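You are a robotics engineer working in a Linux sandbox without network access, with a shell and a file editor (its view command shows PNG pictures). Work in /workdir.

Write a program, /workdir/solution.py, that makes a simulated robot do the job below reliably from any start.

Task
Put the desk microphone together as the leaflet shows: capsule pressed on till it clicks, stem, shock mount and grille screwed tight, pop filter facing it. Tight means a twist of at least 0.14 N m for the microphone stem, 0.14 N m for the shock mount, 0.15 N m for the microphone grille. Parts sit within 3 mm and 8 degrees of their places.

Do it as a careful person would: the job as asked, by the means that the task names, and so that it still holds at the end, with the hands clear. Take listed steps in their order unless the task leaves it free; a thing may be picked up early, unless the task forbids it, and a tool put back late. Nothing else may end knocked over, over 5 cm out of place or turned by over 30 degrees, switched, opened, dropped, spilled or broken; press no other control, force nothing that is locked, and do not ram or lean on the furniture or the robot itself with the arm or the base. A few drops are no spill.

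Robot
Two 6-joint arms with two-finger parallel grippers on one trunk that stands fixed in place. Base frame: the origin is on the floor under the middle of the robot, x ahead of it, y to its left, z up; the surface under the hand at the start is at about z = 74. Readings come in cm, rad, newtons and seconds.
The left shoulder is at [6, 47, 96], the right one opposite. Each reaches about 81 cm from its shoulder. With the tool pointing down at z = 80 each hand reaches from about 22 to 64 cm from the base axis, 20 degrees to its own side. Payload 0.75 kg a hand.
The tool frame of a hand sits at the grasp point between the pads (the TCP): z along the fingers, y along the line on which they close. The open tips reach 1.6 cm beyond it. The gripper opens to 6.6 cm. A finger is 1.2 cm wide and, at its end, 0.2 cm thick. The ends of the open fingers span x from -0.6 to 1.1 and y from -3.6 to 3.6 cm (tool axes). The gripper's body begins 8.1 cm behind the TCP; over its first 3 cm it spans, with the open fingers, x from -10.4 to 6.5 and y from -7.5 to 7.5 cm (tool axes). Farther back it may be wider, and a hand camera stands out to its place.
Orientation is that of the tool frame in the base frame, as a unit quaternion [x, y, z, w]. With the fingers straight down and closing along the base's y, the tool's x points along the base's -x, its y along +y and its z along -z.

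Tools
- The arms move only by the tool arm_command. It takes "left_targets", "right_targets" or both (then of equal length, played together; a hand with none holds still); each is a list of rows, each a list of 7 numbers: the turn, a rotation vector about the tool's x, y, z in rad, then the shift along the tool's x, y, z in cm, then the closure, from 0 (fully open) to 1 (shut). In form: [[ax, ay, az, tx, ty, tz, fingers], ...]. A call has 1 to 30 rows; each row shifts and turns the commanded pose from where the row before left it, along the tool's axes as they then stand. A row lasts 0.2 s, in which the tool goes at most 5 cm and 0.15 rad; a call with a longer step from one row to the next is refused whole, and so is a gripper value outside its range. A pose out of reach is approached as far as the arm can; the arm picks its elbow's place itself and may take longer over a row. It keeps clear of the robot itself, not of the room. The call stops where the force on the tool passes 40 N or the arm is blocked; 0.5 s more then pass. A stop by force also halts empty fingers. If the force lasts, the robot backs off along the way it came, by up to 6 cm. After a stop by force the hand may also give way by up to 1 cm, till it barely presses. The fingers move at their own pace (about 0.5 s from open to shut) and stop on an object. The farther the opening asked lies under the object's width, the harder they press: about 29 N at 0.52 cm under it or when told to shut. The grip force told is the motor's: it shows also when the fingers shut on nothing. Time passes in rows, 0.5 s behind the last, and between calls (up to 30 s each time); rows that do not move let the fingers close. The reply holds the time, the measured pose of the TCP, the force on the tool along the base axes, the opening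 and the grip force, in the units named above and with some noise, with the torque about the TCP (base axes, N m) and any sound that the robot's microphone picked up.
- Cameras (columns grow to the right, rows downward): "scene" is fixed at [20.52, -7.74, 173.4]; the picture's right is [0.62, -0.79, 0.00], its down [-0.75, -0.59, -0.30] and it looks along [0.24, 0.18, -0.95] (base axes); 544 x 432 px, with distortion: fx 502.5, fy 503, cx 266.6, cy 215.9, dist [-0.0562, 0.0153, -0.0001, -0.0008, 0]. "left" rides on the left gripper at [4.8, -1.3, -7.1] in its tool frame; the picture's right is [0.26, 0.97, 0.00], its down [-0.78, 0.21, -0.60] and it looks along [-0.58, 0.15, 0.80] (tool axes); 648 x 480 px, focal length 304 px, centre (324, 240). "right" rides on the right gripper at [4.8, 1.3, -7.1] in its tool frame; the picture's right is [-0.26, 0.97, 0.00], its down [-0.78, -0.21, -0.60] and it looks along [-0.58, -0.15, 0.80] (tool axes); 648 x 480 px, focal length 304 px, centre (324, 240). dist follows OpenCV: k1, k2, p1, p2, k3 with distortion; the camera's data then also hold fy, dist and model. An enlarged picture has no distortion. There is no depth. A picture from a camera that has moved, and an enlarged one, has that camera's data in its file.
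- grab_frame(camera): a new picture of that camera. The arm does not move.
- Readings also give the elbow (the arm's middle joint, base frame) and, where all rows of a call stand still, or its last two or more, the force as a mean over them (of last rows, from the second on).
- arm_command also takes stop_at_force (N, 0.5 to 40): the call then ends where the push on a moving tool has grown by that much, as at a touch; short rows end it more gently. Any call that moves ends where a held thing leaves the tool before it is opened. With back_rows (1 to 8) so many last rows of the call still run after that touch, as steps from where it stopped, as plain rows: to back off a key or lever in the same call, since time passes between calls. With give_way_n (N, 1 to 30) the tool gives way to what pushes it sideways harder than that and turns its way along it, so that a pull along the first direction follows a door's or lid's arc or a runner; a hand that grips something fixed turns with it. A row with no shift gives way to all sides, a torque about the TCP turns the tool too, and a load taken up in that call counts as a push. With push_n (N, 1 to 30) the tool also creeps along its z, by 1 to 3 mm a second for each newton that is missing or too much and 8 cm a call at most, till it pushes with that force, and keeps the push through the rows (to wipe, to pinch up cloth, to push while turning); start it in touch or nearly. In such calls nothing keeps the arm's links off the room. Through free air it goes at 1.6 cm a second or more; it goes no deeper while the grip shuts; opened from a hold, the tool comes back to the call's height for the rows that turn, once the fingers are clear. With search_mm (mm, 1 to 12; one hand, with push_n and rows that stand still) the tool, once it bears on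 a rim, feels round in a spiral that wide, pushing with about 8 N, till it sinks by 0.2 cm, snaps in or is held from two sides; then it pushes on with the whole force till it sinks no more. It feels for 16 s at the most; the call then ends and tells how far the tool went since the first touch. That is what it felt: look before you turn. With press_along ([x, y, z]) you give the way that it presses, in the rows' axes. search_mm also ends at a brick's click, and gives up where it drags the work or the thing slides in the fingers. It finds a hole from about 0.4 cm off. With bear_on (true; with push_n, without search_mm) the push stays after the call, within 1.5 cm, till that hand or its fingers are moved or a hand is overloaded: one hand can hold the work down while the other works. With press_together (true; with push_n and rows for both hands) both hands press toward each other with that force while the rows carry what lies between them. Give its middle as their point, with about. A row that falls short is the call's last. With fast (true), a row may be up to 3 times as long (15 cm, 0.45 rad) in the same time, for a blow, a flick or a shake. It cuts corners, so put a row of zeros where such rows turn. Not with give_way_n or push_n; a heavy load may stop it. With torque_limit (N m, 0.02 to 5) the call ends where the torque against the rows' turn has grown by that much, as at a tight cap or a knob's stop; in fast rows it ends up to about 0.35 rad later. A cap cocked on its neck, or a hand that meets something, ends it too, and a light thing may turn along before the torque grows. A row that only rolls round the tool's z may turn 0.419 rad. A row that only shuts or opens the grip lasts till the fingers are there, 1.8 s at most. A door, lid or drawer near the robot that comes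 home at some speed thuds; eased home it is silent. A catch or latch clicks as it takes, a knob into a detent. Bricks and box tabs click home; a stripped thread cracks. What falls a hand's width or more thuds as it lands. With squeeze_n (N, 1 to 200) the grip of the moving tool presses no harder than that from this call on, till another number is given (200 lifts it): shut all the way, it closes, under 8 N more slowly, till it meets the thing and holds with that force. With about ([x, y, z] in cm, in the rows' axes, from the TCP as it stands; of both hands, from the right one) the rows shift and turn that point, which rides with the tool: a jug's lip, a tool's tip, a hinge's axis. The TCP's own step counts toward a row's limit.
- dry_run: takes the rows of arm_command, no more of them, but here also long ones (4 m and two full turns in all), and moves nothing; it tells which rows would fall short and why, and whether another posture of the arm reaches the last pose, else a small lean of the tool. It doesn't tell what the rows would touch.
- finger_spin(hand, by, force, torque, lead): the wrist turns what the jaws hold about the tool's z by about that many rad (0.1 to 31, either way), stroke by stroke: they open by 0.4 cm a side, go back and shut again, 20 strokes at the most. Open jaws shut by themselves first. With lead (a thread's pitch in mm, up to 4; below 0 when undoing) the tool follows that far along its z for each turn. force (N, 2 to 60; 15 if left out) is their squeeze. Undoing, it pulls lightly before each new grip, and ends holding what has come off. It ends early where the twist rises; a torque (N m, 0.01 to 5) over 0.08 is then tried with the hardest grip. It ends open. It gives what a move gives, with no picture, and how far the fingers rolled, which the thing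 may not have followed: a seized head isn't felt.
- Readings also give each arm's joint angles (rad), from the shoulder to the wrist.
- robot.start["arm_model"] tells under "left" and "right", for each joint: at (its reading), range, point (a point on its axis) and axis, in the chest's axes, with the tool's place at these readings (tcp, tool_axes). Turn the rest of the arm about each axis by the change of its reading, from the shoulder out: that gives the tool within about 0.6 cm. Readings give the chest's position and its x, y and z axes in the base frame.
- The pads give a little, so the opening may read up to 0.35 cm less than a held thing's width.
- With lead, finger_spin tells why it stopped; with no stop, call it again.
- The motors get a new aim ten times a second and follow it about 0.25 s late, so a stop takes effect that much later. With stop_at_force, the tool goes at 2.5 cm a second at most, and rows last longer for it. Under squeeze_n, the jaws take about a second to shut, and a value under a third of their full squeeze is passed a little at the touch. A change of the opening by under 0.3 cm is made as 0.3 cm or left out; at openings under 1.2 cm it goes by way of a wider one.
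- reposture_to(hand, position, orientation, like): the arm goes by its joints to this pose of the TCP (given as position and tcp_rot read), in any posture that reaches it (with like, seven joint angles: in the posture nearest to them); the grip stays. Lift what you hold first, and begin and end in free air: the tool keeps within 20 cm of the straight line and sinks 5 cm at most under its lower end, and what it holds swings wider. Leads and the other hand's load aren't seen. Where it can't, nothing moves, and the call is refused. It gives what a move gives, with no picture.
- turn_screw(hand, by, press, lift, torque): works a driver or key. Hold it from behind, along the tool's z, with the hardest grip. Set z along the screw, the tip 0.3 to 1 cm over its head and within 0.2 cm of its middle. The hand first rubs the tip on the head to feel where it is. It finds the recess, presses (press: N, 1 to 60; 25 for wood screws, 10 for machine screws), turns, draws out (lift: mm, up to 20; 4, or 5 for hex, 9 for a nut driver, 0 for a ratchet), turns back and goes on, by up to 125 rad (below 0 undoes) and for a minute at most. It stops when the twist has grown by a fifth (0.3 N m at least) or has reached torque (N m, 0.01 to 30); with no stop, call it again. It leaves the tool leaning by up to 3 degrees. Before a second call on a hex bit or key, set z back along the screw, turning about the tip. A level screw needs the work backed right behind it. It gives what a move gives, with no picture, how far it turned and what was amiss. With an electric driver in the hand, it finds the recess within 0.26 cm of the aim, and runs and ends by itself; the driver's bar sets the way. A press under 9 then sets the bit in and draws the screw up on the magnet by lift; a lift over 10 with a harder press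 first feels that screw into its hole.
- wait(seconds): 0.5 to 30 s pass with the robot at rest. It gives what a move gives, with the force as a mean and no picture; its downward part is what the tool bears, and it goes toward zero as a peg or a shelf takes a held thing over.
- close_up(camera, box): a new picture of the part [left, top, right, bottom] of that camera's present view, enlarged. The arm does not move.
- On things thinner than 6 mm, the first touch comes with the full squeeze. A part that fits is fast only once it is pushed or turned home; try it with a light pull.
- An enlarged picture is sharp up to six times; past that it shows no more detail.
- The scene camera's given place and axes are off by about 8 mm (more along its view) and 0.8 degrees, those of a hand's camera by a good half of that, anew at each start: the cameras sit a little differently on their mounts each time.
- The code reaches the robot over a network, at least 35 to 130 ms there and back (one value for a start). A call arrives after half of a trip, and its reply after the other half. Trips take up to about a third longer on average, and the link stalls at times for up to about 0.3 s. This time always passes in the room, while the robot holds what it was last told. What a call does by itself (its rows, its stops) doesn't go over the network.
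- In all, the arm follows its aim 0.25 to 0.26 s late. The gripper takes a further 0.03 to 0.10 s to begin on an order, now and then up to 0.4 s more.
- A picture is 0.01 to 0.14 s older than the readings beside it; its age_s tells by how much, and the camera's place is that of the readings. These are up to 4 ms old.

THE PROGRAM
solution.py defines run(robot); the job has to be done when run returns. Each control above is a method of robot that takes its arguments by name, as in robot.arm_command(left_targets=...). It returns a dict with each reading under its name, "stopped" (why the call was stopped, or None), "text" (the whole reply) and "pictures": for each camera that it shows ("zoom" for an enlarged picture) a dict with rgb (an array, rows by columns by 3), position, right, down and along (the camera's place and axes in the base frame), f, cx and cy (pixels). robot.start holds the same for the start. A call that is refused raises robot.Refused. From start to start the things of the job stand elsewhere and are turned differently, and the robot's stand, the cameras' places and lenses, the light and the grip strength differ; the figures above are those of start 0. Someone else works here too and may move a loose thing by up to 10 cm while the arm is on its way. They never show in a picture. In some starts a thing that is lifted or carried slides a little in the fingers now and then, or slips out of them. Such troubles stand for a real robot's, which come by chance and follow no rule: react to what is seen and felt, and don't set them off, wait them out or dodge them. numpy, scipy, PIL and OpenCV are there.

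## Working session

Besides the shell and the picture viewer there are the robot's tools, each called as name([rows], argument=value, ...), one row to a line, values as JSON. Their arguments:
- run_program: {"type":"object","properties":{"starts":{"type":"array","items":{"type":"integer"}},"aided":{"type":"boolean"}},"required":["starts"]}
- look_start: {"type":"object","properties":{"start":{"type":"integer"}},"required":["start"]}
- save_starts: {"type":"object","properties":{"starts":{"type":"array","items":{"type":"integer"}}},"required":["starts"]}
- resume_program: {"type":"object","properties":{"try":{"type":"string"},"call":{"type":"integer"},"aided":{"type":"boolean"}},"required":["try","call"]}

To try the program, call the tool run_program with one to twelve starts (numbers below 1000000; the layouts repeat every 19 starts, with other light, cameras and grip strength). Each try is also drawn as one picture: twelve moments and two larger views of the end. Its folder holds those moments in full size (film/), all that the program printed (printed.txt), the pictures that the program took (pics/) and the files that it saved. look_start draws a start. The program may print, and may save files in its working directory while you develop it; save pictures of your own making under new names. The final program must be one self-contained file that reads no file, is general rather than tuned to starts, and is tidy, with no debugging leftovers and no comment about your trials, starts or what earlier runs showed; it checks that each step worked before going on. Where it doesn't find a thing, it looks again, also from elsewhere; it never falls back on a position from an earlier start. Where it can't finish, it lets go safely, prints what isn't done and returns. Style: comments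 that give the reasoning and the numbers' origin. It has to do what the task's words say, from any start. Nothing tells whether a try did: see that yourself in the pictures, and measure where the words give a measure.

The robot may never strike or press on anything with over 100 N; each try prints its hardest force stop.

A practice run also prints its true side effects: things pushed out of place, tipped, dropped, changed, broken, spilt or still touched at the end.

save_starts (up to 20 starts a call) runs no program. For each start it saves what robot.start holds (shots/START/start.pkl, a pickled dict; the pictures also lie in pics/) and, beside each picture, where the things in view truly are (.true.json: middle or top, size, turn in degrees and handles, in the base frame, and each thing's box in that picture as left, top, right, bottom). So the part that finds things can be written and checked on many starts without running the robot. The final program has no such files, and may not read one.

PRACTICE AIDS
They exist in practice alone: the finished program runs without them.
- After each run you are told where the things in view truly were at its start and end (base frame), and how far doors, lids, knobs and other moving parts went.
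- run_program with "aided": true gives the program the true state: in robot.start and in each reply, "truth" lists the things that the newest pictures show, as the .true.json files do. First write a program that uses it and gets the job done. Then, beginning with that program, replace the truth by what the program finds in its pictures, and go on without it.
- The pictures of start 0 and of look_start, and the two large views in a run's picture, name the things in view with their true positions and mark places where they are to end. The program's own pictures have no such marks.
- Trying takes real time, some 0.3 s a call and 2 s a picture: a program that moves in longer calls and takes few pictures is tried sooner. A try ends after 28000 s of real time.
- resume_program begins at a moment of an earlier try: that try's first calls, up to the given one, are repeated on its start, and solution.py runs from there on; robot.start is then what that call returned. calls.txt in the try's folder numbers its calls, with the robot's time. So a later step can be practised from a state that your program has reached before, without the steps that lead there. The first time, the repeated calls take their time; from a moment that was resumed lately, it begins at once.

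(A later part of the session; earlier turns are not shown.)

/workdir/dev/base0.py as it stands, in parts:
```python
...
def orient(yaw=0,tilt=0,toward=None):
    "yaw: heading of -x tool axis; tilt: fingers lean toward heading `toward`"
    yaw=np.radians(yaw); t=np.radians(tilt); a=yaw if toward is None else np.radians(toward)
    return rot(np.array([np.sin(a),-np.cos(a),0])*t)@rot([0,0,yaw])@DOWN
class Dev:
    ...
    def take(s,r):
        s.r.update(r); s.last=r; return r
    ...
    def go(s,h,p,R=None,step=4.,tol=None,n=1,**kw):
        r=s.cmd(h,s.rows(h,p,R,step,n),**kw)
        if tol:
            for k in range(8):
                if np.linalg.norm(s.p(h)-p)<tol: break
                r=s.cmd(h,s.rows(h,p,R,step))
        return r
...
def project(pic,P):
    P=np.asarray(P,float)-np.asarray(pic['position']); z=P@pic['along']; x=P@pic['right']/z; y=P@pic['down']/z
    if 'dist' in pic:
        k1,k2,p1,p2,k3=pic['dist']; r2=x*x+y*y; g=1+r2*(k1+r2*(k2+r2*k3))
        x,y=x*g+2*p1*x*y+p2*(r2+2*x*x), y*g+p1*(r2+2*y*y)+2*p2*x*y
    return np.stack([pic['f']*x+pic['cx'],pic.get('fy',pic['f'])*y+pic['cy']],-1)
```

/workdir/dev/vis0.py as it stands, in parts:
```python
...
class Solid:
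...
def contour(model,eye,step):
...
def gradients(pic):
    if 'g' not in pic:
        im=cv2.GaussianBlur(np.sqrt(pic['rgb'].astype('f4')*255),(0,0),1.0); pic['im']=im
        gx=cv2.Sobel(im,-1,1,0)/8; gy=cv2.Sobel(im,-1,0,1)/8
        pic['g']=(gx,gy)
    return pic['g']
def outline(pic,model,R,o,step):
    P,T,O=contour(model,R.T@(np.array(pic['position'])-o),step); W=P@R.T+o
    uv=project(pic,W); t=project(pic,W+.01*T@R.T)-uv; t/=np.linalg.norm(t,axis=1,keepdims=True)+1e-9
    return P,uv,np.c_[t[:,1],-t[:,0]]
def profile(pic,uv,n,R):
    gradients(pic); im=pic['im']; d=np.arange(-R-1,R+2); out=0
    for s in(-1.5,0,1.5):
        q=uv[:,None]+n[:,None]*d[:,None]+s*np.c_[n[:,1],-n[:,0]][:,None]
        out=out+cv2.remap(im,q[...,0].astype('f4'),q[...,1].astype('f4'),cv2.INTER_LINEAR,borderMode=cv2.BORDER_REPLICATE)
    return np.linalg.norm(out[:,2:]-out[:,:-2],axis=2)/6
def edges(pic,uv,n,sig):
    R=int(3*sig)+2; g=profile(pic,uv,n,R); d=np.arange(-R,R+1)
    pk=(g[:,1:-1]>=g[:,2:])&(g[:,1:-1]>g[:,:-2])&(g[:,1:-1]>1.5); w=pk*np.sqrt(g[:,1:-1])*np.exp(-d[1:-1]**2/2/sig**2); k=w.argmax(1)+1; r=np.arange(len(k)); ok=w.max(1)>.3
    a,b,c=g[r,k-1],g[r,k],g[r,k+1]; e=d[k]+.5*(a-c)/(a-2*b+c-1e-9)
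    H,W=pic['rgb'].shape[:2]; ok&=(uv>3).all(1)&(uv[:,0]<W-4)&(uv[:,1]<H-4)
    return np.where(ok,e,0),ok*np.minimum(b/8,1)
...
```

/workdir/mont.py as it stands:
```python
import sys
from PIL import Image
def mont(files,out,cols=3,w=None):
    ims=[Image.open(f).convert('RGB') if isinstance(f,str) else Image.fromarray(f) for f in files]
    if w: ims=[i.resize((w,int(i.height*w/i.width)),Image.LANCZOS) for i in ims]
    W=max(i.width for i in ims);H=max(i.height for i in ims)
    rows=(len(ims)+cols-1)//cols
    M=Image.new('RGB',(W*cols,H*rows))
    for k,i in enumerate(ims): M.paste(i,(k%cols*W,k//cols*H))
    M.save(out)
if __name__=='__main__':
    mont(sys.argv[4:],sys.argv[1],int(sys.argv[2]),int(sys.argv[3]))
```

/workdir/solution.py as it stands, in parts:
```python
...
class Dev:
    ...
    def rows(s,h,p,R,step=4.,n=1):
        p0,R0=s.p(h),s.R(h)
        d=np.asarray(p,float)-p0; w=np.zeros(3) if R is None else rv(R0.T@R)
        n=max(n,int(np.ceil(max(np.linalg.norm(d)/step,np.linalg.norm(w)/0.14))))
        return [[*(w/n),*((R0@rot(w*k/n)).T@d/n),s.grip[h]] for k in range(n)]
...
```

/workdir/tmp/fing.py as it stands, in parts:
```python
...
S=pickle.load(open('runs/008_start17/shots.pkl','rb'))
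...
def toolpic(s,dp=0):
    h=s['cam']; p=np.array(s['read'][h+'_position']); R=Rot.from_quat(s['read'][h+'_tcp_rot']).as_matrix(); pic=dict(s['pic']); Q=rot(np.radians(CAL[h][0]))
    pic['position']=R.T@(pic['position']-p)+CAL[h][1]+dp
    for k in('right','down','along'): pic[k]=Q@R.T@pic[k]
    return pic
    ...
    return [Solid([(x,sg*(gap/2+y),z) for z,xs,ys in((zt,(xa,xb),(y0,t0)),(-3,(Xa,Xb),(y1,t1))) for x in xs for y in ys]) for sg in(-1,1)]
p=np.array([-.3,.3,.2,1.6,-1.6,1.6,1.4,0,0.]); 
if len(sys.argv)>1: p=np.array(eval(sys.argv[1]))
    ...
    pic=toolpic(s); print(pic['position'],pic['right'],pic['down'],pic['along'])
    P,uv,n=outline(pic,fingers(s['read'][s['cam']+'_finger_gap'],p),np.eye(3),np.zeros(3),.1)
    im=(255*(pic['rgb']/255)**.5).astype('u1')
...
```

View /workdir/tmp/a.png

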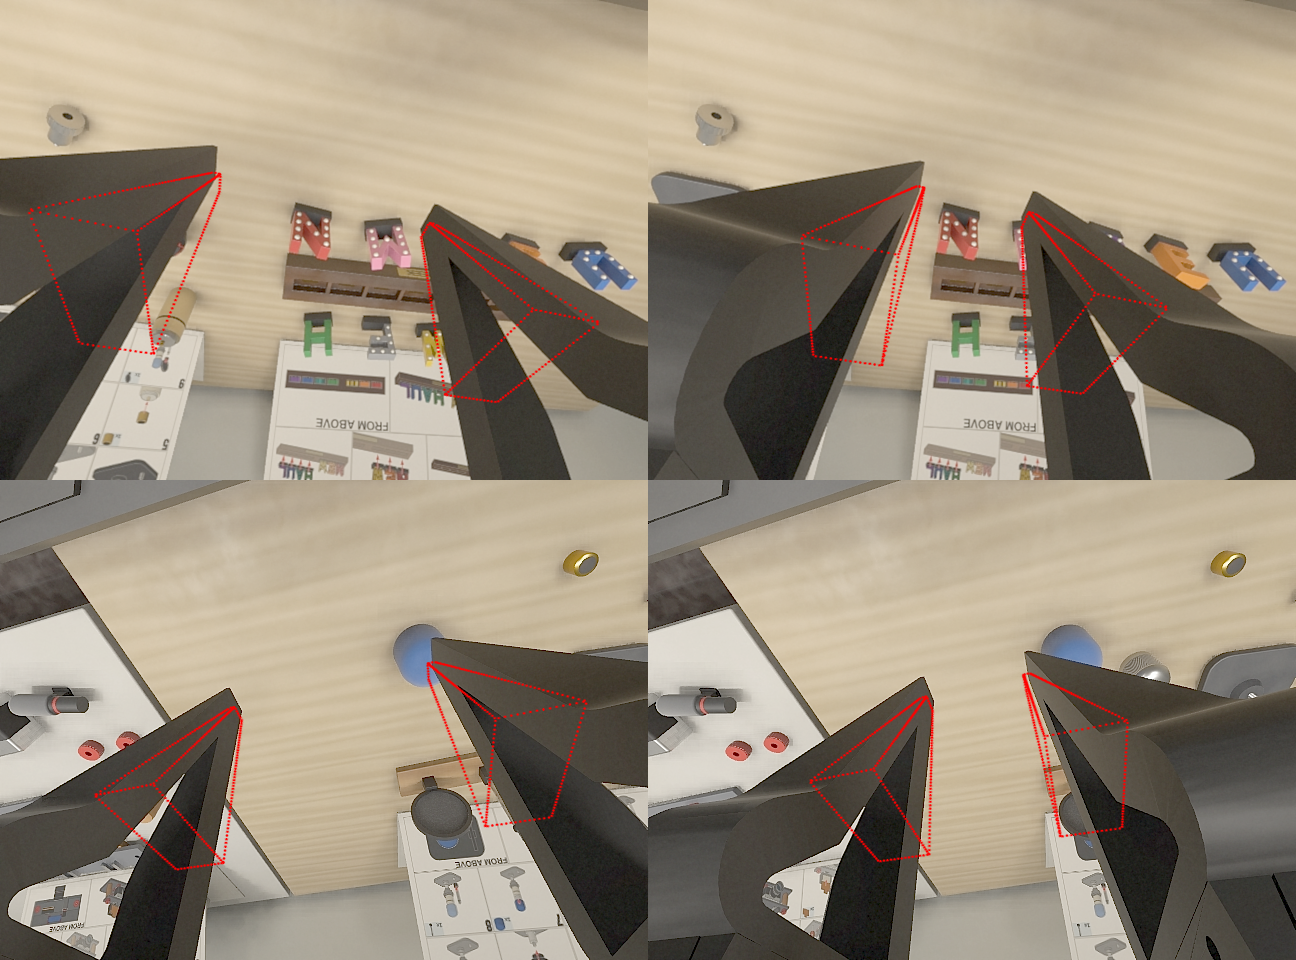

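```bash
cd /workdir; cat > tmp/fing2.py <<'E'
import sys; sys.argv=sys.argv[:1]
exec(open('tmp/fing.py').read().split("p=np.array([-.3")[0])
from scipy.spatial import cKDTree
def fing(gap,p,sg):
    xa,xb,t0,zt,Xa,Xb,t1,y0,y1=p
    return [Solid([(x,sg*(gap/2+y),z) for z,xs,ys in((zt,(xa,xb),(y0,t0)),(-3,(Xa,Xb),(y1,t1))) for x in xs for y in ys])]
def sil(pic,m,step):
    P,T,O=contour(m,pic['position'],step); k=O&(P[:,2]>-2.); P=P[k];T=T[k]; uv=project(pic,P); t=project(pic,P+.01*T)-uv; t/=np.linalg.norm(t,axis=1,keepdims=True); return uv,np.c_[t[:,1],-t[:,0]]
out={}
for h in('left','right'):
  for sg in(-1,1):
    p0=np.array([-.1,1.,.2,1.6,-1.2,2.,1.4,0,0.]); x=p0.copy(); V=[(toolpic(s),s['read'][h+'_finger_gap']) for s in S[:6] if s['cam']==h]
    for sig in(12,8,5,3,2,2):
        obs=[]
        for pic,gap in V:
            uv,n=sil(pic,fing(gap,x,sg),.05); gradients(pic); R=int(2*sig); g=profile(pic,uv,n,R); k=(g*np.exp(-np.arange(-R,R+1)**2/2/sig**2/4)).argmax(1); ok=g.max(1)>8; q=uv+n*(k-R)[:,None]; e,w=edges(pic,q,n,1); obs.append(((q+n*e[:,None])[ok],n[ok]))
        def res(x):
            o=[]
            for (pic,gap),(q,m) in zip(V,obs):
                uv,n=sil(pic,fing(gap,x,sg),.02); f2=lambda n:np.c_[n[:,0]**2-n[:,1]**2,2*n[:,0]*n[:,1]]*10
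                j=cKDTree(np.c_[uv,f2(n)]).query(np.c_[q,f2(m)])[1]; o.append(((q-uv[j])*n[j]).sum(1)*np.sign((n[j]*m).sum(1)))
            return np.r_[np.concatenate(o),(x-p0)/[.5,.5,.03,.2,.5,.5,.5,.05,.05]]
        for it in range(3):
            r=res(x); J=np.array([(res(x+np.eye(9)[i]*.01)-r)/.01 for i in range(9)]).T; w=1/(1+(r/(sig/2))**2); x=x-np.linalg.solve(J.T@(J*w[:,None]),J.T@(w*r))
    print(h,sg,x,np.median(abs(r)))
    pic,gap=V[0]; im=out.setdefault(h,(255*(pic['rgb']/255)**.5).astype('u1'))
    for u in outline(pic,fing(gap,x,sg),np.eye(3),np.zeros(3),.1)[1]: cv2.circle(im,tuple((u*16).astype(int).tolist()),10,(255,0,0),-1,cv2.LINE_AA,4)
mont([o[100:400] for o in out.values()],'tmp/a.png',2)
E
python3 tmp/fing2.py
```

```text
left -1 [ 0.165  1.14   0.231  1.528 -1.491  2.104  2.199  0.108  0.597] 0.12866719926810122
left 1 [-0.11   0.887  0.191  1.81  -1.896  1.53   3.429 -0.058  0.43 ] 0.43483161468687503
right -1 [ 0.08   1.071 -0.035  1.563 -1.421  2.157  1.467 -0.198  0.185] 0.09281751974911455
right 1 [ 0.087  1.14   0.203  1.579 -1.604  2.136  2.098  0.133  0.617] 0.06653239688541585
```

View /workdir/tmp/a.png

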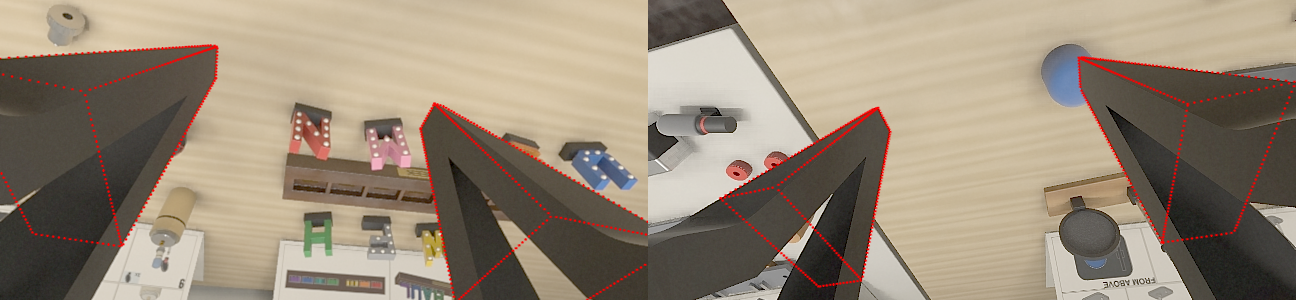

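```bash
cd /workdir; cat > dev/kin0.py <<'E'
JI=[0,1,3,4,5,6]
def rot(v):
    return cv2.Rodrigues(np.asarray(v,float))[0]
def rv(R):
    return Rot.from_matrix(R).as_rotvec()
class Chain:
    def __init__(s,m):
        s.at=np.array(m['at'])[JI]; s.axis=np.array(m['axis'])[JI]; s.axis/=np.linalg.norm(s.axis,axis=1,keepdims=True)
        s.point=np.array(m['point'])[JI]+[0,0,96]; s.tcp=np.array(m['tcp'])+[0,0,96]; s.R=Rot.from_matrix(np.array(m['tool_axes']).T).as_matrix(); s.range=np.array(m['range'])[JI]
    def fk(s,q,jac=False):
        R=np.eye(3); t=np.zeros(3); A=[];P=[]
        for a,p,d in zip(s.axis,s.point,q-s.at):
            A.append(R@a); P.append(R@p+t); Q=rot(a*d); t=t+R@(p-Q@p); R=R@Q
        p=R@s.tcp+t
        if jac: return p,R@s.R,np.r_[np.cross(A,p-np.array(P)).T,np.array(A).T*20]
        return p,R@s.R
    def ik(s,p,R,q):
        for it in range(40):
            p0,R0,J=s.fk(q,True); e=np.r_[p-p0,20*rv(R@R0.T)]
            if np.linalg.norm(e)<1e-3: return q
            d=np.linalg.solve(J.T@J+.05*np.eye(6),J.T@e); q=q+d*min(1,.4/abs(d).max())
        return None
E
cat dev/base0.py dev/kin0.py > solution.py; cat >> solution.py <<'E'
def run(robot):
    np.set_printoptions(suppress=True,linewidth=200,precision=1)
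    d=Dev(robot); C={h:Chain(robot.start['arm_model'][h]) for h in('left','right')}
    d.go('left',[36,14,95],orient(-45)); d.go('right',[36,-24,95],orient(45))
    def q(h): return C[h].ik(d.p(h),d.R(h),np.array(d.r[h+'_joint angles'])[JI])
    q0={h:q(h) for h in C}; qc=dict(q0)
    st=np.array([2,2,3,4,4,4])*1e-3
    for k in [1]*6+[-1]*12+[1]*12+[0]*2:
        kw={}
        for h in C:
            p0,R0=C[h].fk(qc[h]); qc[h]=qc[h]+k*st; p1,R1=C[h].fk(qc[h]); kw[h+'_targets']=[[*map(float,rv(R0.T@R1)),*map(float,R0.T@(p1-p0)),0]]
        d.take(robot.arm_command(**kw))
        print(k,(qc['left']-q0['left'])*1e3,(qc['left']-q('left'))*1e3,(qc['right']-q('right'))*1e3,d.r['left_force'])
E
```

```text
(no output)
```

run_program(starts=[1,17], aided=true)

```text
start 1: the program ran to its end; ended at 28 s after 34 calls; force stops 0; side effects: none; picture: runs/009_start1/film.png
truly, at the start (base frame, cm): microphone base middle [43.3, -2.9, 75.6], turned 86.0 degrees; microphone body middle [62.6, -7.8, 78.6], turned 104.0 degrees; foam windshield middle [41.4, -15.4, 76.8], turned -94.0 degrees; pop filter post middle [52.8, -16.1, 81.0], turned -76.0 degrees; pop filter middle [54.8, -24.3, 80.2], turned -76.0 degrees; microphone stem middle [48.9, 17.6, 75.2], turned 83.0 degrees; shock mount middle [67.9, 20.7, 76.2], turned -75.0 degrees; microphone capsule middle [54.7, -4.5, 74.9], turned -64.0 degrees; microphone grille middle [41.7, 11.9, 76.2], turned -143.0 degrees; peg board middle [54.0, -20.9, 75.2], turned -76.0 degrees; red sign letter middle [47.5, 26.0, 77.6], turned -98.0 degrees
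truly, at the end (base frame, cm): microphone base middle [43.3, -2.9, 75.6], turned 86.0 degrees; microphone body middle [62.6, -7.8, 78.6], turned 104.0 degrees; foam windshield middle [41.4, -15.4, 76.8], turned -94.0 degrees; pop filter post middle [52.8, -16.1, 81.0], turned -76.0 degrees; pop filter middle [54.8, -24.3, 80.2], turned -76.0 degrees; microphone stem middle [48.9, 17.6, 75.2], turned 83.0 degrees; shock mount middle [67.9, 20.7, 76.2], turned -75.0 degrees; microphone capsule middle [54.7, -4.5, 74.9], turned -64.0 degrees; microphone grille middle [41.7, 11.9, 76.2], turned -143.0 degrees; red sign letter middle [47.5, 26.0, 77.6], turned -98.0 degrees; peg board middle [54.0, -20.9, 75.2], turned -76.0 degrees; pink sign letter middle [48.0, 35.5, 77.6], turned -75.0 degrees; purple sign letter middle [47.5, 45.0, 77.6], turned -102.0 degrees; green sign letter middle [68.5, 30.0, 77.6], turned 105.0 degrees; sign rail middle [58.0, 45.0, 75.5], turned -90.0 degrees
5   6.9 -10.6  -1.4   1.6   4.5] [-0.5, 0.8, -0.9]
-1 [0. 0. 0. 0. 0. 0.] [  0.9 -19.5  -8.   -3.9  -3.9   8.9] [  1.3   4.2 -12.5   0.5   2.   10.1] [-0.2, 0.2, -0.8]
-1 [-2. -2. -3. -4. -4. -4.] [  1.2 -20.8 -11.3  -7.2   2.4   7.1] [  2.7   3.1 -13.1  -3.3   2.9  11.3] [0.5, -0.5, -0.2]
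-1 [-4. -4. -6. -8. -8. -8.] [  1.9 -22.3 -12.9  -5.    4.8   6. ] [  1.6   2.3 -14.2   2.6  -0.5   6.6] [1.2, -1.1, -0.5]
-1 [ -6.  -6.  -9. -12. -12. -12.] [  2.  -22.5 -17.4  -6.3   5.8   3.5] [ -1.4   0.8 -11.8   0.7  -2.6   0.9] [0.4, -0.1, -0.6]
-1 [ -8.  -8. -12. -16. -16. -16.] [  2.  -24.9 -15.9  -8.6   1.5   8.2] [ -0.3   1.1 -11.5  -2.2  -0.    8.6] [-0.1, -0.6, -2.2]
-1 [-10. -10. -15. -20. -20. -20.] [ -0.4 -26.5 -14.6  -0.8  -1.6   2.7] [  2.3   3.  -14.9  -5.7   2.7   8.9] [-0.9, -0.9, -1.0]
-1 [-12. -12. -18. -24. -24. -24.] [  0.7 -22.1 -15.7  -2.8   5.1   3. ] [ -0.4   2.3 -14.2   1.2   1.5   5. ] [0.9, -1.1, -1.0]
1 [-10. -10. -15. -20. -20. -20.] [  2.5 -20.  -10.3   0.3   4.8   7.1] [  3.3   7.1 -10.5   2.5   8.8   9.8] [-0.9, 1.1, -2.0]
1 [ -8.  -8. -12. -16. -16. -16.] [  4.7 -17.4  -7.7   2.4   9.3  11.8] [ 5.3  9.3 -7.8  4.6 13.3  8.1] [1.8, -1.3, 0.0]
1 [ -6.  -6.  -9. -12. -12. -12.] [  6.9 -16.   -4.6   2.1   9.2   6.3] [ 2.9 11.8 -4.9  4.6  9.6  6.6] [0.2, -1.3, -1.1]
1 [-4. -4. -6. -8. -8. -8.] [  8.  -13.7  -2.3   4.4  10.    9.9] [ 3.6 13.1 -6.1  6.5 10.8 10. ] [1.3, -0.7, 0.9]
1 [-2. -2. -3. -4. -4. -4.] [  8.4 -11.6  -1.7   0.3   8.9  12.4] [ 4.2 16.3 -4.6  4.3  8.3  5.8] [0.4, -0.1, -0.7]
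1 [0. 0. 0. 0. 0. 0.] [ 6.7 -8.8 -1.  -0.1  9.7 13.8] [ 4.7 18.7 -5.   2.6 10.4 10.1] [1.2, -1.4, -0.7]
1 [2. 2. 3. 4. 4. 4.] [ 6.4 -7.9 -2.4  0.4 12.1  9.3] [ 6.6 19.7 -7.   2.3 13.2 13.6] [1.3, -0.9, 0.4]
1 [4. 4. 6. 8. 8. 8.] [ 6.9 -5.3 -3.4  1.8 14.1 10.6] [ 4.2 20.7 -3.3  6.2  9.4 10.7] [1.5, -1.3, 0.5]
1 [ 6.  6.  9. 12. 12. 12.] [ 3.1 -4.1 -2.4  3.1 11.   9.4] [ 3.1 21.7 -2.7  6.7  5.2  4.5] [1.0, -1.2, -0.2]
1 [ 8.  8. 12. 16. 16. 16.] [ 5.2 -4.5 -0.1  0.8  5.5  8.8] [ 4.3 23.1 -1.8  5.4  9.1  7.7] [0.1, -0.2, 0.5]
1 [10. 10. 15. 20. 20. 20.] [ 5.6 -2.4 -4.9  3.9 11.   9.6] [ 1.8 24.4 -3.6  9.6 12.4  7.1] [0.7, 0.2, -0.3]
1 [12. 12. 18. 24. 24. 24.] [ 6.2 -5.6 -2.8  2.5  5.8 13.5] [ 4.  24.  -0.9  8.   8.2  4.2] [-0.1, 1.3, -0.5]
0 [12. 12. 18. 24. 24. 24.] [ 5.9 -5.6 -2.7  2.5  5.8 13.2] [ 3.8 24.1 -1.4  8.   8.6  4.1] [-1.4, 1.3, 0.3]
0 [12. 12. 18. 24. 24. 24.] [ 5.9 -5.7 -2.9  2.5  6.1 13.2] [ 3.7 24.6 -2.8  8.   9.5  4. ] [-1.5, 1.8, 0.5]

start 17: the program ran to its end; ended at 30 s after 34 calls; force stops 0; side effects: none; picture: runs/009_start17/film.png
truly, at the start (base frame, cm): microphone base middle [49.2, 0.1, 75.6], turned 84.0 degrees; microphone body middle [61.3, 12.8, 78.6], turned 47.0 degrees; foam windshield middle [36.4, -21.1, 76.8], turned 99.0 degrees; pop filter post middle [58.5, -12.7, 81.0], turned -89.0 degrees; pop filter middle [58.6, -21.2, 80.2], turned -89.0 degrees; microphone stem middle [35.5, 4.4, 75.2], turned -38.0 degrees; shock mount middle [46.8, 13.0, 76.2], turned 70.0 degrees; microphone capsule middle [31.3, -5.2, 74.9], turned 13.0 degrees; microphone grille middle [41.3, -12.7, 76.2], turned -53.0 degrees; red sign letter middle [42.5, 31.0, 77.6], turned -98.0 degrees; peg board middle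 [58.5, -17.7, 75.2], turned -89.0 degrees; pink sign letter middle [43.0, 40.5, 77.6], turned -75.0 degrees
truly, at the end (base frame, cm): microphone base middle [49.2, 0.1, 75.6], turned 84.0 degrees; microphone body middle [61.3, 12.8, 78.6], turned 47.0 degrees; foam windshield middle [36.4, -21.1, 76.8], turned 99.0 degrees; pop filter post middle [58.5, -12.7, 81.0], turned -89.0 degrees; pop filter middle [58.6, -21.2, 80.2], turned -89.0 degrees; microphone stem middle [35.5, 4.4, 75.2], turned -38.0 degrees; shock mount middle [46.8, 13.0, 76.2], turned 70.0 degrees; microphone capsule middle [31.3, -5.2, 74.9], turned 13.0 degrees; microphone grille middle [41.3, -12.7, 76.2], turned -53.0 degrees; red sign letter middle [42.5, 31.0, 77.6], turned -98.0 degrees; peg board middle [58.5, -17.7, 75.2], turned -89.0 degrees; pink sign letter middle [43.0, 40.5, 77.6], turned -75.0 degrees; green sign letter middle [63.5, 35.0, 77.6], turned 105.0 degrees; purple sign letter middle [42.5, 50.0, 77.6], turned -102.0 degrees; wooden grip middle [48.0, -61.0, 77.7], turned -90.0 degrees; sign rail middle [53.0, 50.0, 75.5], turned -90.0 degrees
.1  -2.4   4.9  -1.9] [-0.2, 0.2, 0.1]
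-1 [ 0.  0.  0. -0.  0.  0.] [  1.9   2.3 -13.8  -8.   -0.3   4. ] [ -7.3 -13.8 -12.4  -2.6   2.   -4.6] [1.2, -0.4, -0.2]
-1 [-2. -2. -3. -4. -4. -4.] [  2.7  -0.6 -13.9  -9.3  -0.9   2.1] [ -7.9 -15.6 -15.5  -2.6  11.4  -0.4] [-0.6, -0.6, -1.2]
-1 [-4. -4. -6. -8. -8. -8.] [  8.1  -1.2 -13.8 -10.7   0.5  13.7] [ -8.1 -17.5 -10.2  -2.4   6.2  -5.8] [0.4, -0.1, -1.3]
-1 [ -6.  -6.  -9. -12. -12. -12.] [  6.8  -0.5 -16.1  -6.6   0.5  10.2] [ -7.4 -20.7  -8.   -3.3   1.7   0.7] [-0.4, -1.1, -1.1]
-1 [ -8.  -8. -12. -16. -16. -16.] [  4.6  -1.9 -12.2  -8.2  -1.1   5.4] [ -7.4 -23.4 -10.3  -1.    4.3  -3.4] [1.8, -0.6, -1.6]
-1 [-10. -10. -15. -20. -20. -20.] [  2.8  -2.6 -13.5  -9.7  -2.6  -0.9] [ -7.6 -24.6 -12.7  -1.5   4.4   2.1] [0.5, 0.9, -1.7]
-1 [-12. -12. -18. -24. -24. -24.] [  4.8  -2.1 -11.8 -12.5  -1.    9.6] [ -9.9 -26.1 -11.4   1.8   6.2  -2.8] [1.0, -0.1, -1.5]
1 [-10. -10. -15. -20. -20. -20.] [ 7.6  0.1 -8.1 -9.4  0.2 10.1] [ -7.7 -23.9  -8.    3.8  10.    0.2] [0.7, -0.8, -0.5]
1 [ -8.  -8. -12. -16. -16. -16.] [ 9.2  2.5 -5.1 -4.4  5.5  7.2] [ -5.2 -21.1  -5.9   5.2  12.7   1.1] [1.4, -1.2, 0.4]
1 [ -6.  -6.  -9. -12. -12. -12.] [10.   4.8 -1.7 -4.   6.1 10.9] [ -3.3 -19.7  -2.7   4.5  16.2   6.6] [2.2, -1.4, -0.3]
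1 [-4. -4. -6. -8. -8. -8.] [11.2  5.8  2.9 -4.2  0.3 15.2] [ -2.8 -17.   -1.6   3.   16.5   0.3] [1.6, -0.9, 0.2]
1 [-2. -2. -3. -4. -4. -4.] [ 8.2  8.8 -1.4  0.1  6.1  5.2] [ -0.9 -13.7  -6.5   0.2  18.4   3.8] [2.5, -1.8, 0.5]
1 [ 0.  0.  0. -0.  0.  0.] [ 6.5 11.2 -4.2 -1.3  9.1  5. ] [ -1.6 -12.5  -2.7  -1.1  11.3   5. ] [1.4, -0.8, 0.3]
1 [2. 2. 3. 4. 4. 4.] [ 8.  12.5 -0.   0.2  2.7  9.1] [ -2.1 -11.1  -1.1   2.2   7.1   4.2] [0.2, 0.1, 0.1]
1 [4. 4. 6. 8. 8. 8.] [ 7.7 15.2  1.9  0.6  4.4 11.6] [-1.3 -7.7 -6.6  1.  15.5  6.9] [0.9, 0.4, -0.7]
1 [ 6.  6.  9. 12. 12. 12.] [ 8.3 16.5  4.8 -1.8  5.5  6.9] [-5.6 -6.  -3.   4.6 10.9 -3.5] [0.6, -0.5, 1.2]
1 [ 8.  8. 12. 16. 16. 16.] [ 9.1 17.2  6.5 -4.2  3.9  9.3] [-3.9 -5.3 -1.1  3.4 14.6  2. ] [0.6, -0.2, 0.9]
1 [10. 10. 15. 20. 20. 20.] [ 6.7 22.1 -3.4 -2.1  9.9  7.7] [-1.6 -6.  -0.4 -2.2 13.7  6.9] [0.6, 0.3, 0.5]
1 [12. 12. 18. 24. 24. 24.] [ 8.6 23.2 -3.9 -4.4  5.7 10.5] [ 0.  -5.7 -1.1  2.9 12.4  3.8] [0.8, -0.5, -0.7]
0 [12. 12. 18. 24. 24. 24.] [ 8.4 23.7 -5.4 -4.4  6.7 10.3] [-0.1 -5.3 -2.4  2.9 13.3  3.7] [0.8, -0.9, 0.8]
0 [12. 12. 18. 24. 24. 24.] [ 8.  22.2 -3.9 -3.4  4.   9.7] [-1.  -6.7 -0.9  4.3 10.7  2.4] [0.3, -0.4, 0.9]
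```

```bash
cd /workdir; cat runs/009_start1/printed.txt;  sed -n '6p;18p;30p;32p' runs/009_start17/printed.txt
```

```text
1 [2. 2. 3. 4. 4. 4.] [ 2.4  1.8 -2.5  0.4  7.   5.3] [ 2.5  3.6 -3.4  3.5  6.9  6.6] [-0.1, 0.1, 1.3]
1 [4. 4. 6. 8. 8. 8.] [ 3.7 -1.3  0.1 -1.   5.7  8. ] [ 3.8  6.1 -1.9  0.8 11.5 12.9] [0.1, 0.4, 1.1]
1 [ 6.  6.  9. 12. 12. 12.] [ 5.6  0.5  0.5 -0.5  5.2 12.8] [ 5.3  8.  -3.1  5.  13.5  9.3] [0.8, -0.2, 2.4]
1 [ 8.  8. 12. 16. 16. 16.] [ 7.3 -3.3  4.4 -0.1  2.5  9.1] [ 2.9 10.  -4.1  8.7 13.4  9. ] [-0.3, -0.3, 0.5]
1 [10. 10. 15. 20. 20. 20.] [ 5.7 -2.3 -1.7  3.   5.9  9.8] [ 4.9 13.  -4.3  5.5 11.   5.3] [-0.2, 0.1, 0.4]
1 [12. 12. 18. 24. 24. 24.] [ 6.6 -6.  -0.4  2.5  3.8 13.8] [ 5.2 15.6 -3.4  5.7 11.3  9. ] [-1.1, 1.4, -1.1]
-1 [10. 10. 15. 20. 20. 20.] [ 4.6 -9.2 -2.6 -1.5  0.2  9.9] [ 3.8 13.5 -6.3  1.2  5.4  5.7] [-0.1, -0.4, 0.1]
-1 [ 8.  8. 12. 16. 16. 16.] [  2.4 -11.6  -4.5  -3.6  -5.3   5.2] [ 1.1 11.5 -9.1 -1.5  5.  10.6] [-1.7, 2.1, -0.5]
-1 [ 6.  6.  9. 12. 12. 12.] [  1.3 -13.5  -7.5  -5.9  -1.4   1.7] [  0.    8.9 -11.5  -1.7   6.2   7. ] [-1.4, 1.4, -1.0]
-1 [4. 4. 6. 8. 8. 8.] [  1.6 -14.5 -10.7  -5.2   2.7   7.1] [  0.7   7.4 -12.6  -2.4   3.    6.4] [0.1, -0.1, -0.1]
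-1 [2. 2. 3. 4. 4. 4.] [  2.9 -17.  -12.3  -8.2  -0.5   6.1] [  2.5   6.9 -10.6  -1.4   1.6   4.5] [-0.5, 0.8, -0.9]
-1 [0. 0. 0. 0. 0. 0.] [  0.9 -19.5  -8.   -3.9  -3.9   8.9] [  1.3   4.2 -12.5   0.5   2.   10.1] [-0.2, 0.2, -0.8]
-1 [-2. -2. -3. -4. -4. -4.] [  1.2 -20.8 -11.3  -7.2   2.4   7.1] [  2.7   3.1 -13.1  -3.3   2.9  11.3] [0.5, -0.5, -0.2]
-1 [-4. -4. -6. -8. -8. -8.] [  1.9 -22.3 -12.9  -5.    4.8   6. ] [  1.6   2.3 -14.2   2.6  -0.5   6.6] [1.2, -1.1, -0.5]
-1 [ -6.  -6.  -9. -12. -12. -12.] [  2.  -22.5 -17.4  -6.3   5.8   3.5] [ -1.4   0.8 -11.8   0.7  -2.6   0.9] [0.4, -0.1, -0.6]
-1 [ -8.  -8. -12. -16. -16. -16.] [  2.  -24.9 -15.9  -8.6   1.5   8.2] [ -0.3   1.1 -11.5  -2.2  -0.    8.6] [-0.1, -0.6, -2.2]
-1 [-10. -10. -15. -20. -20. -20.] [ -0.4 -26.5 -14.6  -0.8  -1.6   2.7] [  2.3   3.  -14.9  -5.7   2.7   8.9] [-0.9, -0.9, -1.0]
-1 [-12. -12. -18. -24. -24. -24.] [  0.7 -22.1 -15.7  -2.8   5.1   3. ] [ -0.4   2.3 -14.2   1.2   1.5   5. ] [0.9, -1.1, -1.0]
1 [-10. -10. -15. -20. -20. -20.] [  2.5 -20.  -10.3   0.3   4.8   7.1] [  3.3   7.1 -10.5   2.5   8.8   9.8] [-0.9, 1.1, -2.0]
1 [ -8.  -8. -12. -16. -16. -16.] [  4.7 -17.4  -7.7   2.4   9.3  11.8] [ 5.3  9.3 -7.8  4.6 13.3  8.1] [1.8, -1.3, 0.0]
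1 [ -6.  -6.  -9. -12. -12. -12.] [  6.9 -16.   -4.6   2.1   9.2   6.3] [ 2.9 11.8 -4.9  4.6  9.6  6.6] [0.2, -1.3, -1.1]
1 [-4. -4. -6. -8. -8. -8.] [  8.  -13.7  -2.3   4.4  10.    9.9] [ 3.6 13.1 -6.1  6.5 10.8 10. ] [1.3, -0.7, 0.9]
1 [-2. -2. -3. -4. -4. -4.] [  8.4 -11.6  -1.7   0.3   8.9  12.4] [ 4.2 16.3 -4.6  4.3  8.3  5.8] [0.4, -0.1, -0.7]
1 [0. 0. 0. 0. 0. 0.] [ 6.7 -8.8 -1.  -0.1  9.7 13.8] [ 4.7 18.7 -5.   2.6 10.4 10.1] [1.2, -1.4, -0.7]
1 [2. 2. 3. 4. 4. 4.] [ 6.4 -7.9 -2.4  0.4 12.1  9.3] [ 6.6 19.7 -7.   2.3 13.2 13.6] [1.3, -0.9, 0.4]
1 [4. 4. 6. 8. 8. 8.] [ 6.9 -5.3 -3.4  1.8 14.1 10.6] [ 4.2 20.7 -3.3  6.2  9.4 10.7] [1.5, -1.3, 0.5]
1 [ 6.  6.  9. 12. 12. 12.] [ 3.1 -4.1 -2.4  3.1 11.   9.4] [ 3.1 21.7 -2.7  6.7  5.2  4.5] [1.0, -1.2, -0.2]
1 [ 8.  8. 12. 16. 16. 16.] [ 5.2 -4.5 -0.1  0.8  5.5  8.8] [ 4.3 23.1 -1.8  5.4  9.1  7.7] [0.1, -0.2, 0.5]
1 [10. 10. 15. 20. 20. 20.] [ 5.6 -2.4 -4.9  3.9 11.   9.6] [ 1.8 24.4 -3.6  9.6 12.4  7.1] [0.7, 0.2, -0.3]
1 [12. 12. 18. 24. 24. 24.] [ 6.2 -5.6 -2.8  2.5  5.8 13.5] [ 4.  24.  -0.9  8.   8.2  4.2] [-0.1, 1.3, -0.5]
0 [12. 12. 18. 24. 24. 24.] [ 5.9 -5.6 -2.7  2.5  5.8 13.2] [ 3.8 24.1 -1.4  8.   8.6  4.1] [-1.4, 1.3, 0.3]
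0 [12. 12. 18. 24. 24. 24.] [ 5.9 -5.7 -2.9  2.5  6.1 13.2] [ 3.7 24.6 -2.8  8.   9.5  4. ] [-1.5, 1.8, 0.5]
1 [12. 12. 18. 24. 24. 24.] [ 7.6 14.2  2.  -4.4  4.5  9.5] [-2.1 -0.9 -2.7  4.7 15.   7.5] [0.7, -0.8, 0.2]
-1 [-12. -12. -18. -24. -24. -24.] [  4.8  -2.1 -11.8 -12.5  -1.    9.6] [ -9.9 -26.1 -11.4   1.8   6.2  -2.8] [1.0, -0.1, -1.5]
1 [12. 12. 18. 24. 24. 24.] [ 8.6 23.2 -3.9 -4.4  5.7 10.5] [ 0.  -5.7 -1.1  2.9 12.4  3.8] [0.8, -0.5, -0.7]
0 [12. 12. 18. 24. 24. 24.] [ 8.  22.2 -3.9 -3.4  4.   9.7] [-1.  -6.7 -0.9  4.3 10.7  2.4] [0.3, -0.4, 0.9]
```

```bash
cd /workdir; cat > dev/core1.py <<'E'
import numpy as np, time, pickle, cv2
from scipy.spatial.transform import Rotation as Rot
np.set_printoptions(suppress=True,linewidth=200,precision=2)
LOG=open('log.txt','w')
def log(*a): print(*a,file=LOG,flush=True)
DOWN=np.diag([-1.,1,-1]); UP=np.array([0,0,1.])
def orient(yaw=0,tilt=0,toward=None):
    yaw=np.radians(yaw); t=np.radians(tilt); a=yaw if toward is None else np.radians(toward)
    return rot(np.array([np.sin(a),-np.cos(a),0])*t)@rot([0,0,yaw])@DOWN
E
cat dev/kin0.py >> dev/core1.py; cat >> dev/core1.py <<'E'
BAND=np.array([2.5,11,6,3.5,3.5,3])*1e-3
CAL={1:{'left':[-2.23,.07,-.17,4.38,1.88,4.13],'right':[1.48,.58,-.65,-3.81,-.56,2.21]},17:{'left':[1.06,.04,-.13,-2.39,-.67,-4.29],'right':[-.26,-.2,.26,1.21,-1.14,-1.23]}}
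class World:
    def __init__(s,robot,start):
        s.robot=robot; s.r=dict(robot.start); s.last=s.r; s.shots=[]
        model=pickle.load(open(f'/workdir/shots/{start}/start.pkl','rb'))['arm_model']
        s.L=Arm(s,'left',model['left'],CAL[start]['left']); s.R=Arm(s,'right',model['right'],CAL[start]['right'])
    def take(s,r):
        s.r.update(r); s.last=r
        ex={k:v for k,v in r.items() if not k.startswith(('left_','right_','chest','left joints','right joints')) and k not in('text','pictures','truth','time','arm_model') and v is not None}
        if ex: log('   >>',r.get('time'),ex)
        return r
    def shot(s,cam,box=None,tag=''):
        r=s.robot.grab_frame(camera=cam) if box is None else s.robot.close_up(camera=cam,box=[int(round(b)) for b in box])
        pic=r['pictures'][cam if box is None else 'zoom']
        if 'truth' in r: s.r['truth']=r['truth']
        s.shots.append(dict(tag=tag,cam=cam,box=box,pic=pic,truth=r.get('truth'),read={k:v for k,v in s.r.items() if k not in('pictures','truth','text')}))
        pickle.dump(s.shots,open('shots.pkl','wb'))
        return pic
    def thing(s,n):
        for t in s.r.get('truth',[]):
            if t['name'].endswith(n): return t
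    def part(s,n):
        t=s.thing(n)
        for cam in('scene','left','right'):
            if t is None: s.shot(cam); t=s.thing(n)
        R=rot([0,0,np.radians(t['yaw'])])
        if t['tilt']>30: R=R@rot([0,np.radians(t['tilt']),0])
        return np.array(t['centre'])-R[:,2]*t['size'][2]/2,R
    def tell(s,*names):
        for n in names:
            t=s.thing(n); log('      ',n,t and (t['centre'],t['yaw'],t['tilt']))
class Arm:
    def __init__(s,w,h,model,off):
        s.w=w; s.h=h; s.c=Chain(model); s.off=np.radians(off); s.slack=np.zeros(6); s.grip=0. if w.r[h+'_gripper_force']<1 and w.r[h+'_finger_gap']>6.4 else 1. if w.r[h+'_gripper_force']>1 else 1-w.r[h+'_finger_gap']/6.6
        s.shoulder=s.c.point[1]
    def get(s,k): return s.w.r[s.h+'_'+k]
    @property
    def q(s): return s.c.ik(np.array(s.get('position')),Rot.from_quat(s.get('tcp_rot')).as_matrix(),np.array(s.get('joint angles'))[JI])
    def pose(s): return s.c.fk(s.q+s.off)
    def heading(s,p): return np.degrees(np.arctan2(p[1]-s.shoulder[1],p[0]-s.shoulder[0]))
    def send(s,rows,**kw):
        for i in range(0,len(rows),30):
            r=s.w.take(s.w.robot.arm_command(**{s.h+'_targets':[[float(x) for x in q] for q in rows[i:i+30]]},**kw))
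            if r['stopped']: break
        return r
    def move(s,p,R=None,step=3.,n=1,**kw):
        q0=s.q; p0,R0=s.c.fk(q0+s.off); p=np.asarray(p,float); R=R0 if R is None else R; w=rv(R@R0.T)
        n=max(n,int(np.ceil(max(np.linalg.norm(p-p0)/step,np.linalg.norm(w)/.11))))
        q=q0; slack=s.slack.copy(); a=s.c.fk(q+slack); rows=[]
        for k in range(1,n+1):
            q1=s.c.ik(p0+(p-p0)*k/n,rot(w*k/n)@R0,q+s.off)
            if q1 is None: raise RuntimeError(f'out of reach {p}')
            q1=q1-s.off; d=np.clip((q1-q)/2e-3,-1,1); slack=slack+abs(d)*(np.sign(d)*BAND-slack); q=q1
            b=s.c.fk(q+slack); rows.append([*rv(a[1].T@b[1]),*(a[1].T@(b[0]-a[0])),s.grip]); a=b
        r=s.send(rows,**kw); s.slack=np.clip(q+slack-s.q,-BAND,BAND)
        return r
    def go(s,p,R=None,tol=.08,**kw):
        R=s.pose()[1] if R is None else R
        s.move(p,R,**kw); es=[]
        for k in range(8):
            e=np.linalg.norm(s.pose()[0]-p); es.append(round(e,2))
            if e<tol: break
            s.move(p,R)
        log('   go',s.h,np.array(es))
    def by(s,d,**kw): return s.move(s.pose()[0]+d,**kw)
    def fingers(s,gap,**kw):
        s.grip=1-gap/6.6; return s.send([[0,0,0,0,0,0,s.grip]],**kw)
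    def still(s,n=2,**kw): return s.send([[0,0,0,0,0,0,s.grip]]*n,**kw)
    def along(s,d):
        q=s.q; p,R=s.c.fk(q+s.off); p0,R0=s.c.fk(q); p1,_=s.c.fk(s.c.ik(p+np.asarray(d)*.5,R,q+s.off)-s.off); v=R0.T@(p1-p0); return [float(x) for x in v/np.linalg.norm(v)]
    def show(s,tag=''):
        p,R=s.pose()
        log(f"{tag:12s} t={s.w.r['time']:.1f} p={p} z={R[:,2]} F={s.w.last.get(s.h+'_mean force',s.get('force'))} T={s.get('wrist_torque')} gap={s.get('finger_gap')} g={s.get('gripper_force')}")
E
cat dev/core1.py > solution.py; cat >> solution.py <<'E'
def run(robot):
    w=World(robot,1); L,R=w.L,w.R
    o,Q=w.part('base'); stud=o+Q@[0,1.63,0]; so,sQ=w.part('stem')
    L.move([25,30,105],orient(-30))
    G=orient(50); R.go(stud+[0,0,12],G); R.fingers(5); w.shot('right'); R.go(stud+[0,0,5],G); R.go(stud+[0,0,2.9],G); R.still(3); R.show('down')
    R.fingers(0); R.still(3); R.show('grip'); w.shot('right'); w.tell('base')
    R.by([0,0,2.5],step=.7); R.still(3); R.show('lift'); w.tell('base')
    R.go([35,-3,79.],G,step=1.5); R.still(3); R.show('moved'); w.tell('base')
    R.move([35,-3,76.7],G,step=.5); R.still(3); R.show('set'); w.tell('base'); R.fingers(5); R.by([0,0,12]); w.tell('base')
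    # stem
    a=sQ[:,2]; knob=so+a*.65; y=np.cross(UP,a); y/=np.linalg.norm(y)
    yaw=np.degrees(np.arctan2(a[1],a[0]))-180; G=orient(yaw)   # stud toward +x of the tool
    L.go(knob+[0,0,12]-G[:,0]*.6,G); L.fingers(4.5); w.shot('left'); L.go(knob+[0,0,4]-G[:,0]*.6,G); L.go(knob+[0,0,.5]-G[:,0]*.6,G); L.show('at stem')
    L.fingers(0); L.show('grip'); w.tell('stem'); L.by([0,0,15]); L.show('lift'); w.shot('left'); w.tell('stem')
E
```

```text
(no output)
```

run_program(starts=[1], aided=true)

```text
start 1: the program ran to its end; ended at 61 s after 67 calls; force stops 0; side effects: mic stem is still touched; picture: runs/010_start1/film.png
truly, at the start (base frame, cm): microphone base middle [43.3, -2.9, 75.6], turned 86.0 degrees; microphone body middle [62.6, -7.8, 78.6], turned 104.0 degrees; foam windshield middle [41.4, -15.4, 76.8], turned -94.0 degrees; pop filter post middle [52.8, -16.1, 81.0], turned -76.0 degrees; pop filter middle [54.8, -24.3, 80.2], turned -76.0 degrees; microphone stem middle [48.9, 17.6, 75.2], turned 83.0 degrees; shock mount middle [67.9, 20.7, 76.2], turned -75.0 degrees; microphone capsule middle [54.7, -4.5, 74.9], turned -64.0 degrees; microphone grille middle [41.7, 11.9, 76.2], turned -143.0 degrees; peg board middle [54.0, -20.9, 75.2], turned -76.0 degrees; red sign letter middle [47.5, 26.0, 77.6], turned -98.0 degrees
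truly, at the end (base frame, cm): microphone base middle [36.4, -3.0, 75.6], turned 93.0 degrees; microphone body middle [62.6, -7.8, 78.6], turned 104.0 degrees; foam windshield middle [41.4, -15.4, 76.8], turned -94.0 degrees; pop filter post middle [52.8, -16.1, 81.0], turned -76.0 degrees; pop filter middle [54.8, -24.3, 80.2], turned -76.0 degrees; microphone stem middle [49.0, 17.6, 90.2], turned 131.0 degrees; shock mount middle [67.9, 20.7, 76.2], turned -75.0 degrees; microphone capsule middle [54.7, -4.5, 74.9], turned -64.0 degrees; microphone grille middle [41.7, 11.9, 76.2], turned -143.0 degrees; red sign letter middle [47.5, 26.0, 77.6], turned -98.0 degrees; pink sign letter middle [48.0, 35.5, 77.6], turned -75.0 degrees; green sign letter middle [68.5, 30.0, 77.6], turned 105.0 degrees; peg board middle [54.0, -20.9, 75.2], turned -76.0 degrees; purple sign letter middle [47.5, 45.0, 77.6], turned -102.0 degrees; grey sign letter middle [68.0, 40.0, 77.6], turned -85.0 degrees; sign rail middle [58.0, 45.0, 75.5], turned -90.0 degrees
```

```bash
cd /workdir; cat > last.sh <<'E'
d=$(ls -d runs/* | tail -1); echo $d; cat $d/log.txt | cut -c1-${1:-420}; tail -1 $d/calls.txt
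n=$(ls $d/pics/*.png | grep -v /000_ | tail -${2:-6}); [ -n "$n" ] && python3 mont.py tmp/a.png 3 480 $n
E
sh last.sh
```

```text
runs/010_start1
   go right [0.38 0.21 0.56 0.27 0.12 0.13 0.21 0.24]
   go right [0.87 0.15 0.34 0.07]
   go right [0.13 0.09 0.08 0.07]
down         t=19.1 p=[41.64 -2.77 76.88] z=[ 0. -0. -1.] F=[0.19, 0.02, -0.91] T=[0.02, -0.07, 0.02] gap=5.0 g=0.1
grip         t=21.2 p=[41.83 -2.58 77.78] z=[ 0.    0.01 -1.  ] F=[-1.95, -2.45, 0.48] T=[0.02, -0.06, 0.01] gap=0.71 g=33.3
       base ([43.3, -2.9, 75.6], 86.0, 0)
lift         t=23.8 p=[41.38 -3.16 78.08] z=[-0.02 -0.02 -1.  ] F=[-1.17, -1.79, -9.36] T=[0.12, 0.05, -0.05] gap=0.71 g=33.0
       base ([42.8, -3.4, 75.8], 91.0, 2)
   >> 29.0 {'stopped': 'stopped in row 1 (right hand): the arm was blocked; the commanded pose is now the measured one', 'stops so far': 1, 'stopped in row 1 (right hand)': 'the arm was blocked; the commanded pose is now the measured one'}
   >> 29.8 {'stops so far': 1}
   >> 30.5 {'stops so far': 1}
   >> 31.3 {'stops so far': 1}
   >> 32.1 {'stops so far': 1}
   go right [1.51 1.36 1.39 1.08 0.95 0.98 0.98 0.9 ]
   >> 33.2 {'stops so far': 1}
moved        t=33.2 p=[34.83 -3.23 78.23] z=[-0.01 -0.01 -1.  ] F=[3.05, 4.25, -12.26] T=[0.06, 0.1, -0.03] gap=0.71 g=33.0
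       base ([36.2, -3.4, 75.9], 93.0, 2)
   >> 34.6 {'stops so far': 1}
   >> 35.7 {'stops so far': 1}
set          t=35.7 p=[34.99 -2.9  77.96] z=[ 0.01  0.01 -1.  ] F=[-0.88, -0.88, -6.21] T=[-0.03, 0.04, -0.05] gap=0.71 g=33.0
       base ([36.5, -3.0, 75.6], 93.0, 0)
   >> 36.7 {'stops so far': 1}
   >> 38.1 {'stops so far': 1}
       base ([36.4, -3.0, 75.6], 93.0, 0)
   >> 41.0 {'stops so far': 1}
   >> 41.8 {'stops so far': 1}
   >> 42.5 {'stops so far': 1}
   >> 43.3 {'stops so far': 1}
   >> 44.0 {'stops so far': 1}
   >> 44.8 {'stops so far': 1}
   >> 45.5 {'stops so far': 1}
   >> 46.3 {'stops so far': 1}
   >> 47.0 {'stops so far': 1}
   go left [0.36 0.36 0.42 0.4  0.1  0.1  0.11 0.12]
   >> 48.0 {'stops so far': 1}
   >> 49.2 {'stops so far': 1}
   >> 50.0 {'stops so far': 1}
   >> 50.7 {'stops so far': 1}
   >> 51.5 {'stops so far': 1}
   >> 52.2 {'stops so far': 1}
   >> 53.1 {'stops so far': 1}
   >> 54.0 {'stops so far': 1}
   >> 54.7 {'stops so far': 1}
   go left [0.3  0.28 0.37 0.22 0.26 0.13 0.13 0.07]
   >> 55.7 {'stops so far': 1}
   >> 56.6 {'stops so far': 1}
   >> 57.4 {'stops so far': 1}
   >> 58.1 {'stops so far': 1}
   >> 58.9 {'stops so far': 1}
   go left [0.32 0.33 0.3  0.21 0.06]
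at stem      t=58.9 p=[48.61 15.39 76.05] z=[ 0.  0. -1.] F=[0.4, -0.2, -1.4] T=[-0.04, -0.08, -0.01] gap=4.49 g=0.1
   >> 59.9 {'stops so far': 1}
grip         t=59.9 p=[48.64 15.32 76.1 ] z=[-0. -0. -1.] F=[0.62, -0.77, -0.41] T=[0.01, -0.01, 0.0] gap=2.44 g=32.8
       stem ([49.1, 17.6, 75.4], 132.0, 105)
   >> 61.4 {'stops so far': 1}
lift         t=61.4 p=[48.45 15.31 91.  ] z=[ 0.   -0.01 -1.  ] F=[0.7, -0.1, -2.5] T=[-0.05, -0.06, 0.01] gap=2.44 g=33.1
       stem ([49.0, 17.6, 90.2], 131.0, 106)
67 61.5 s grab_frame
```

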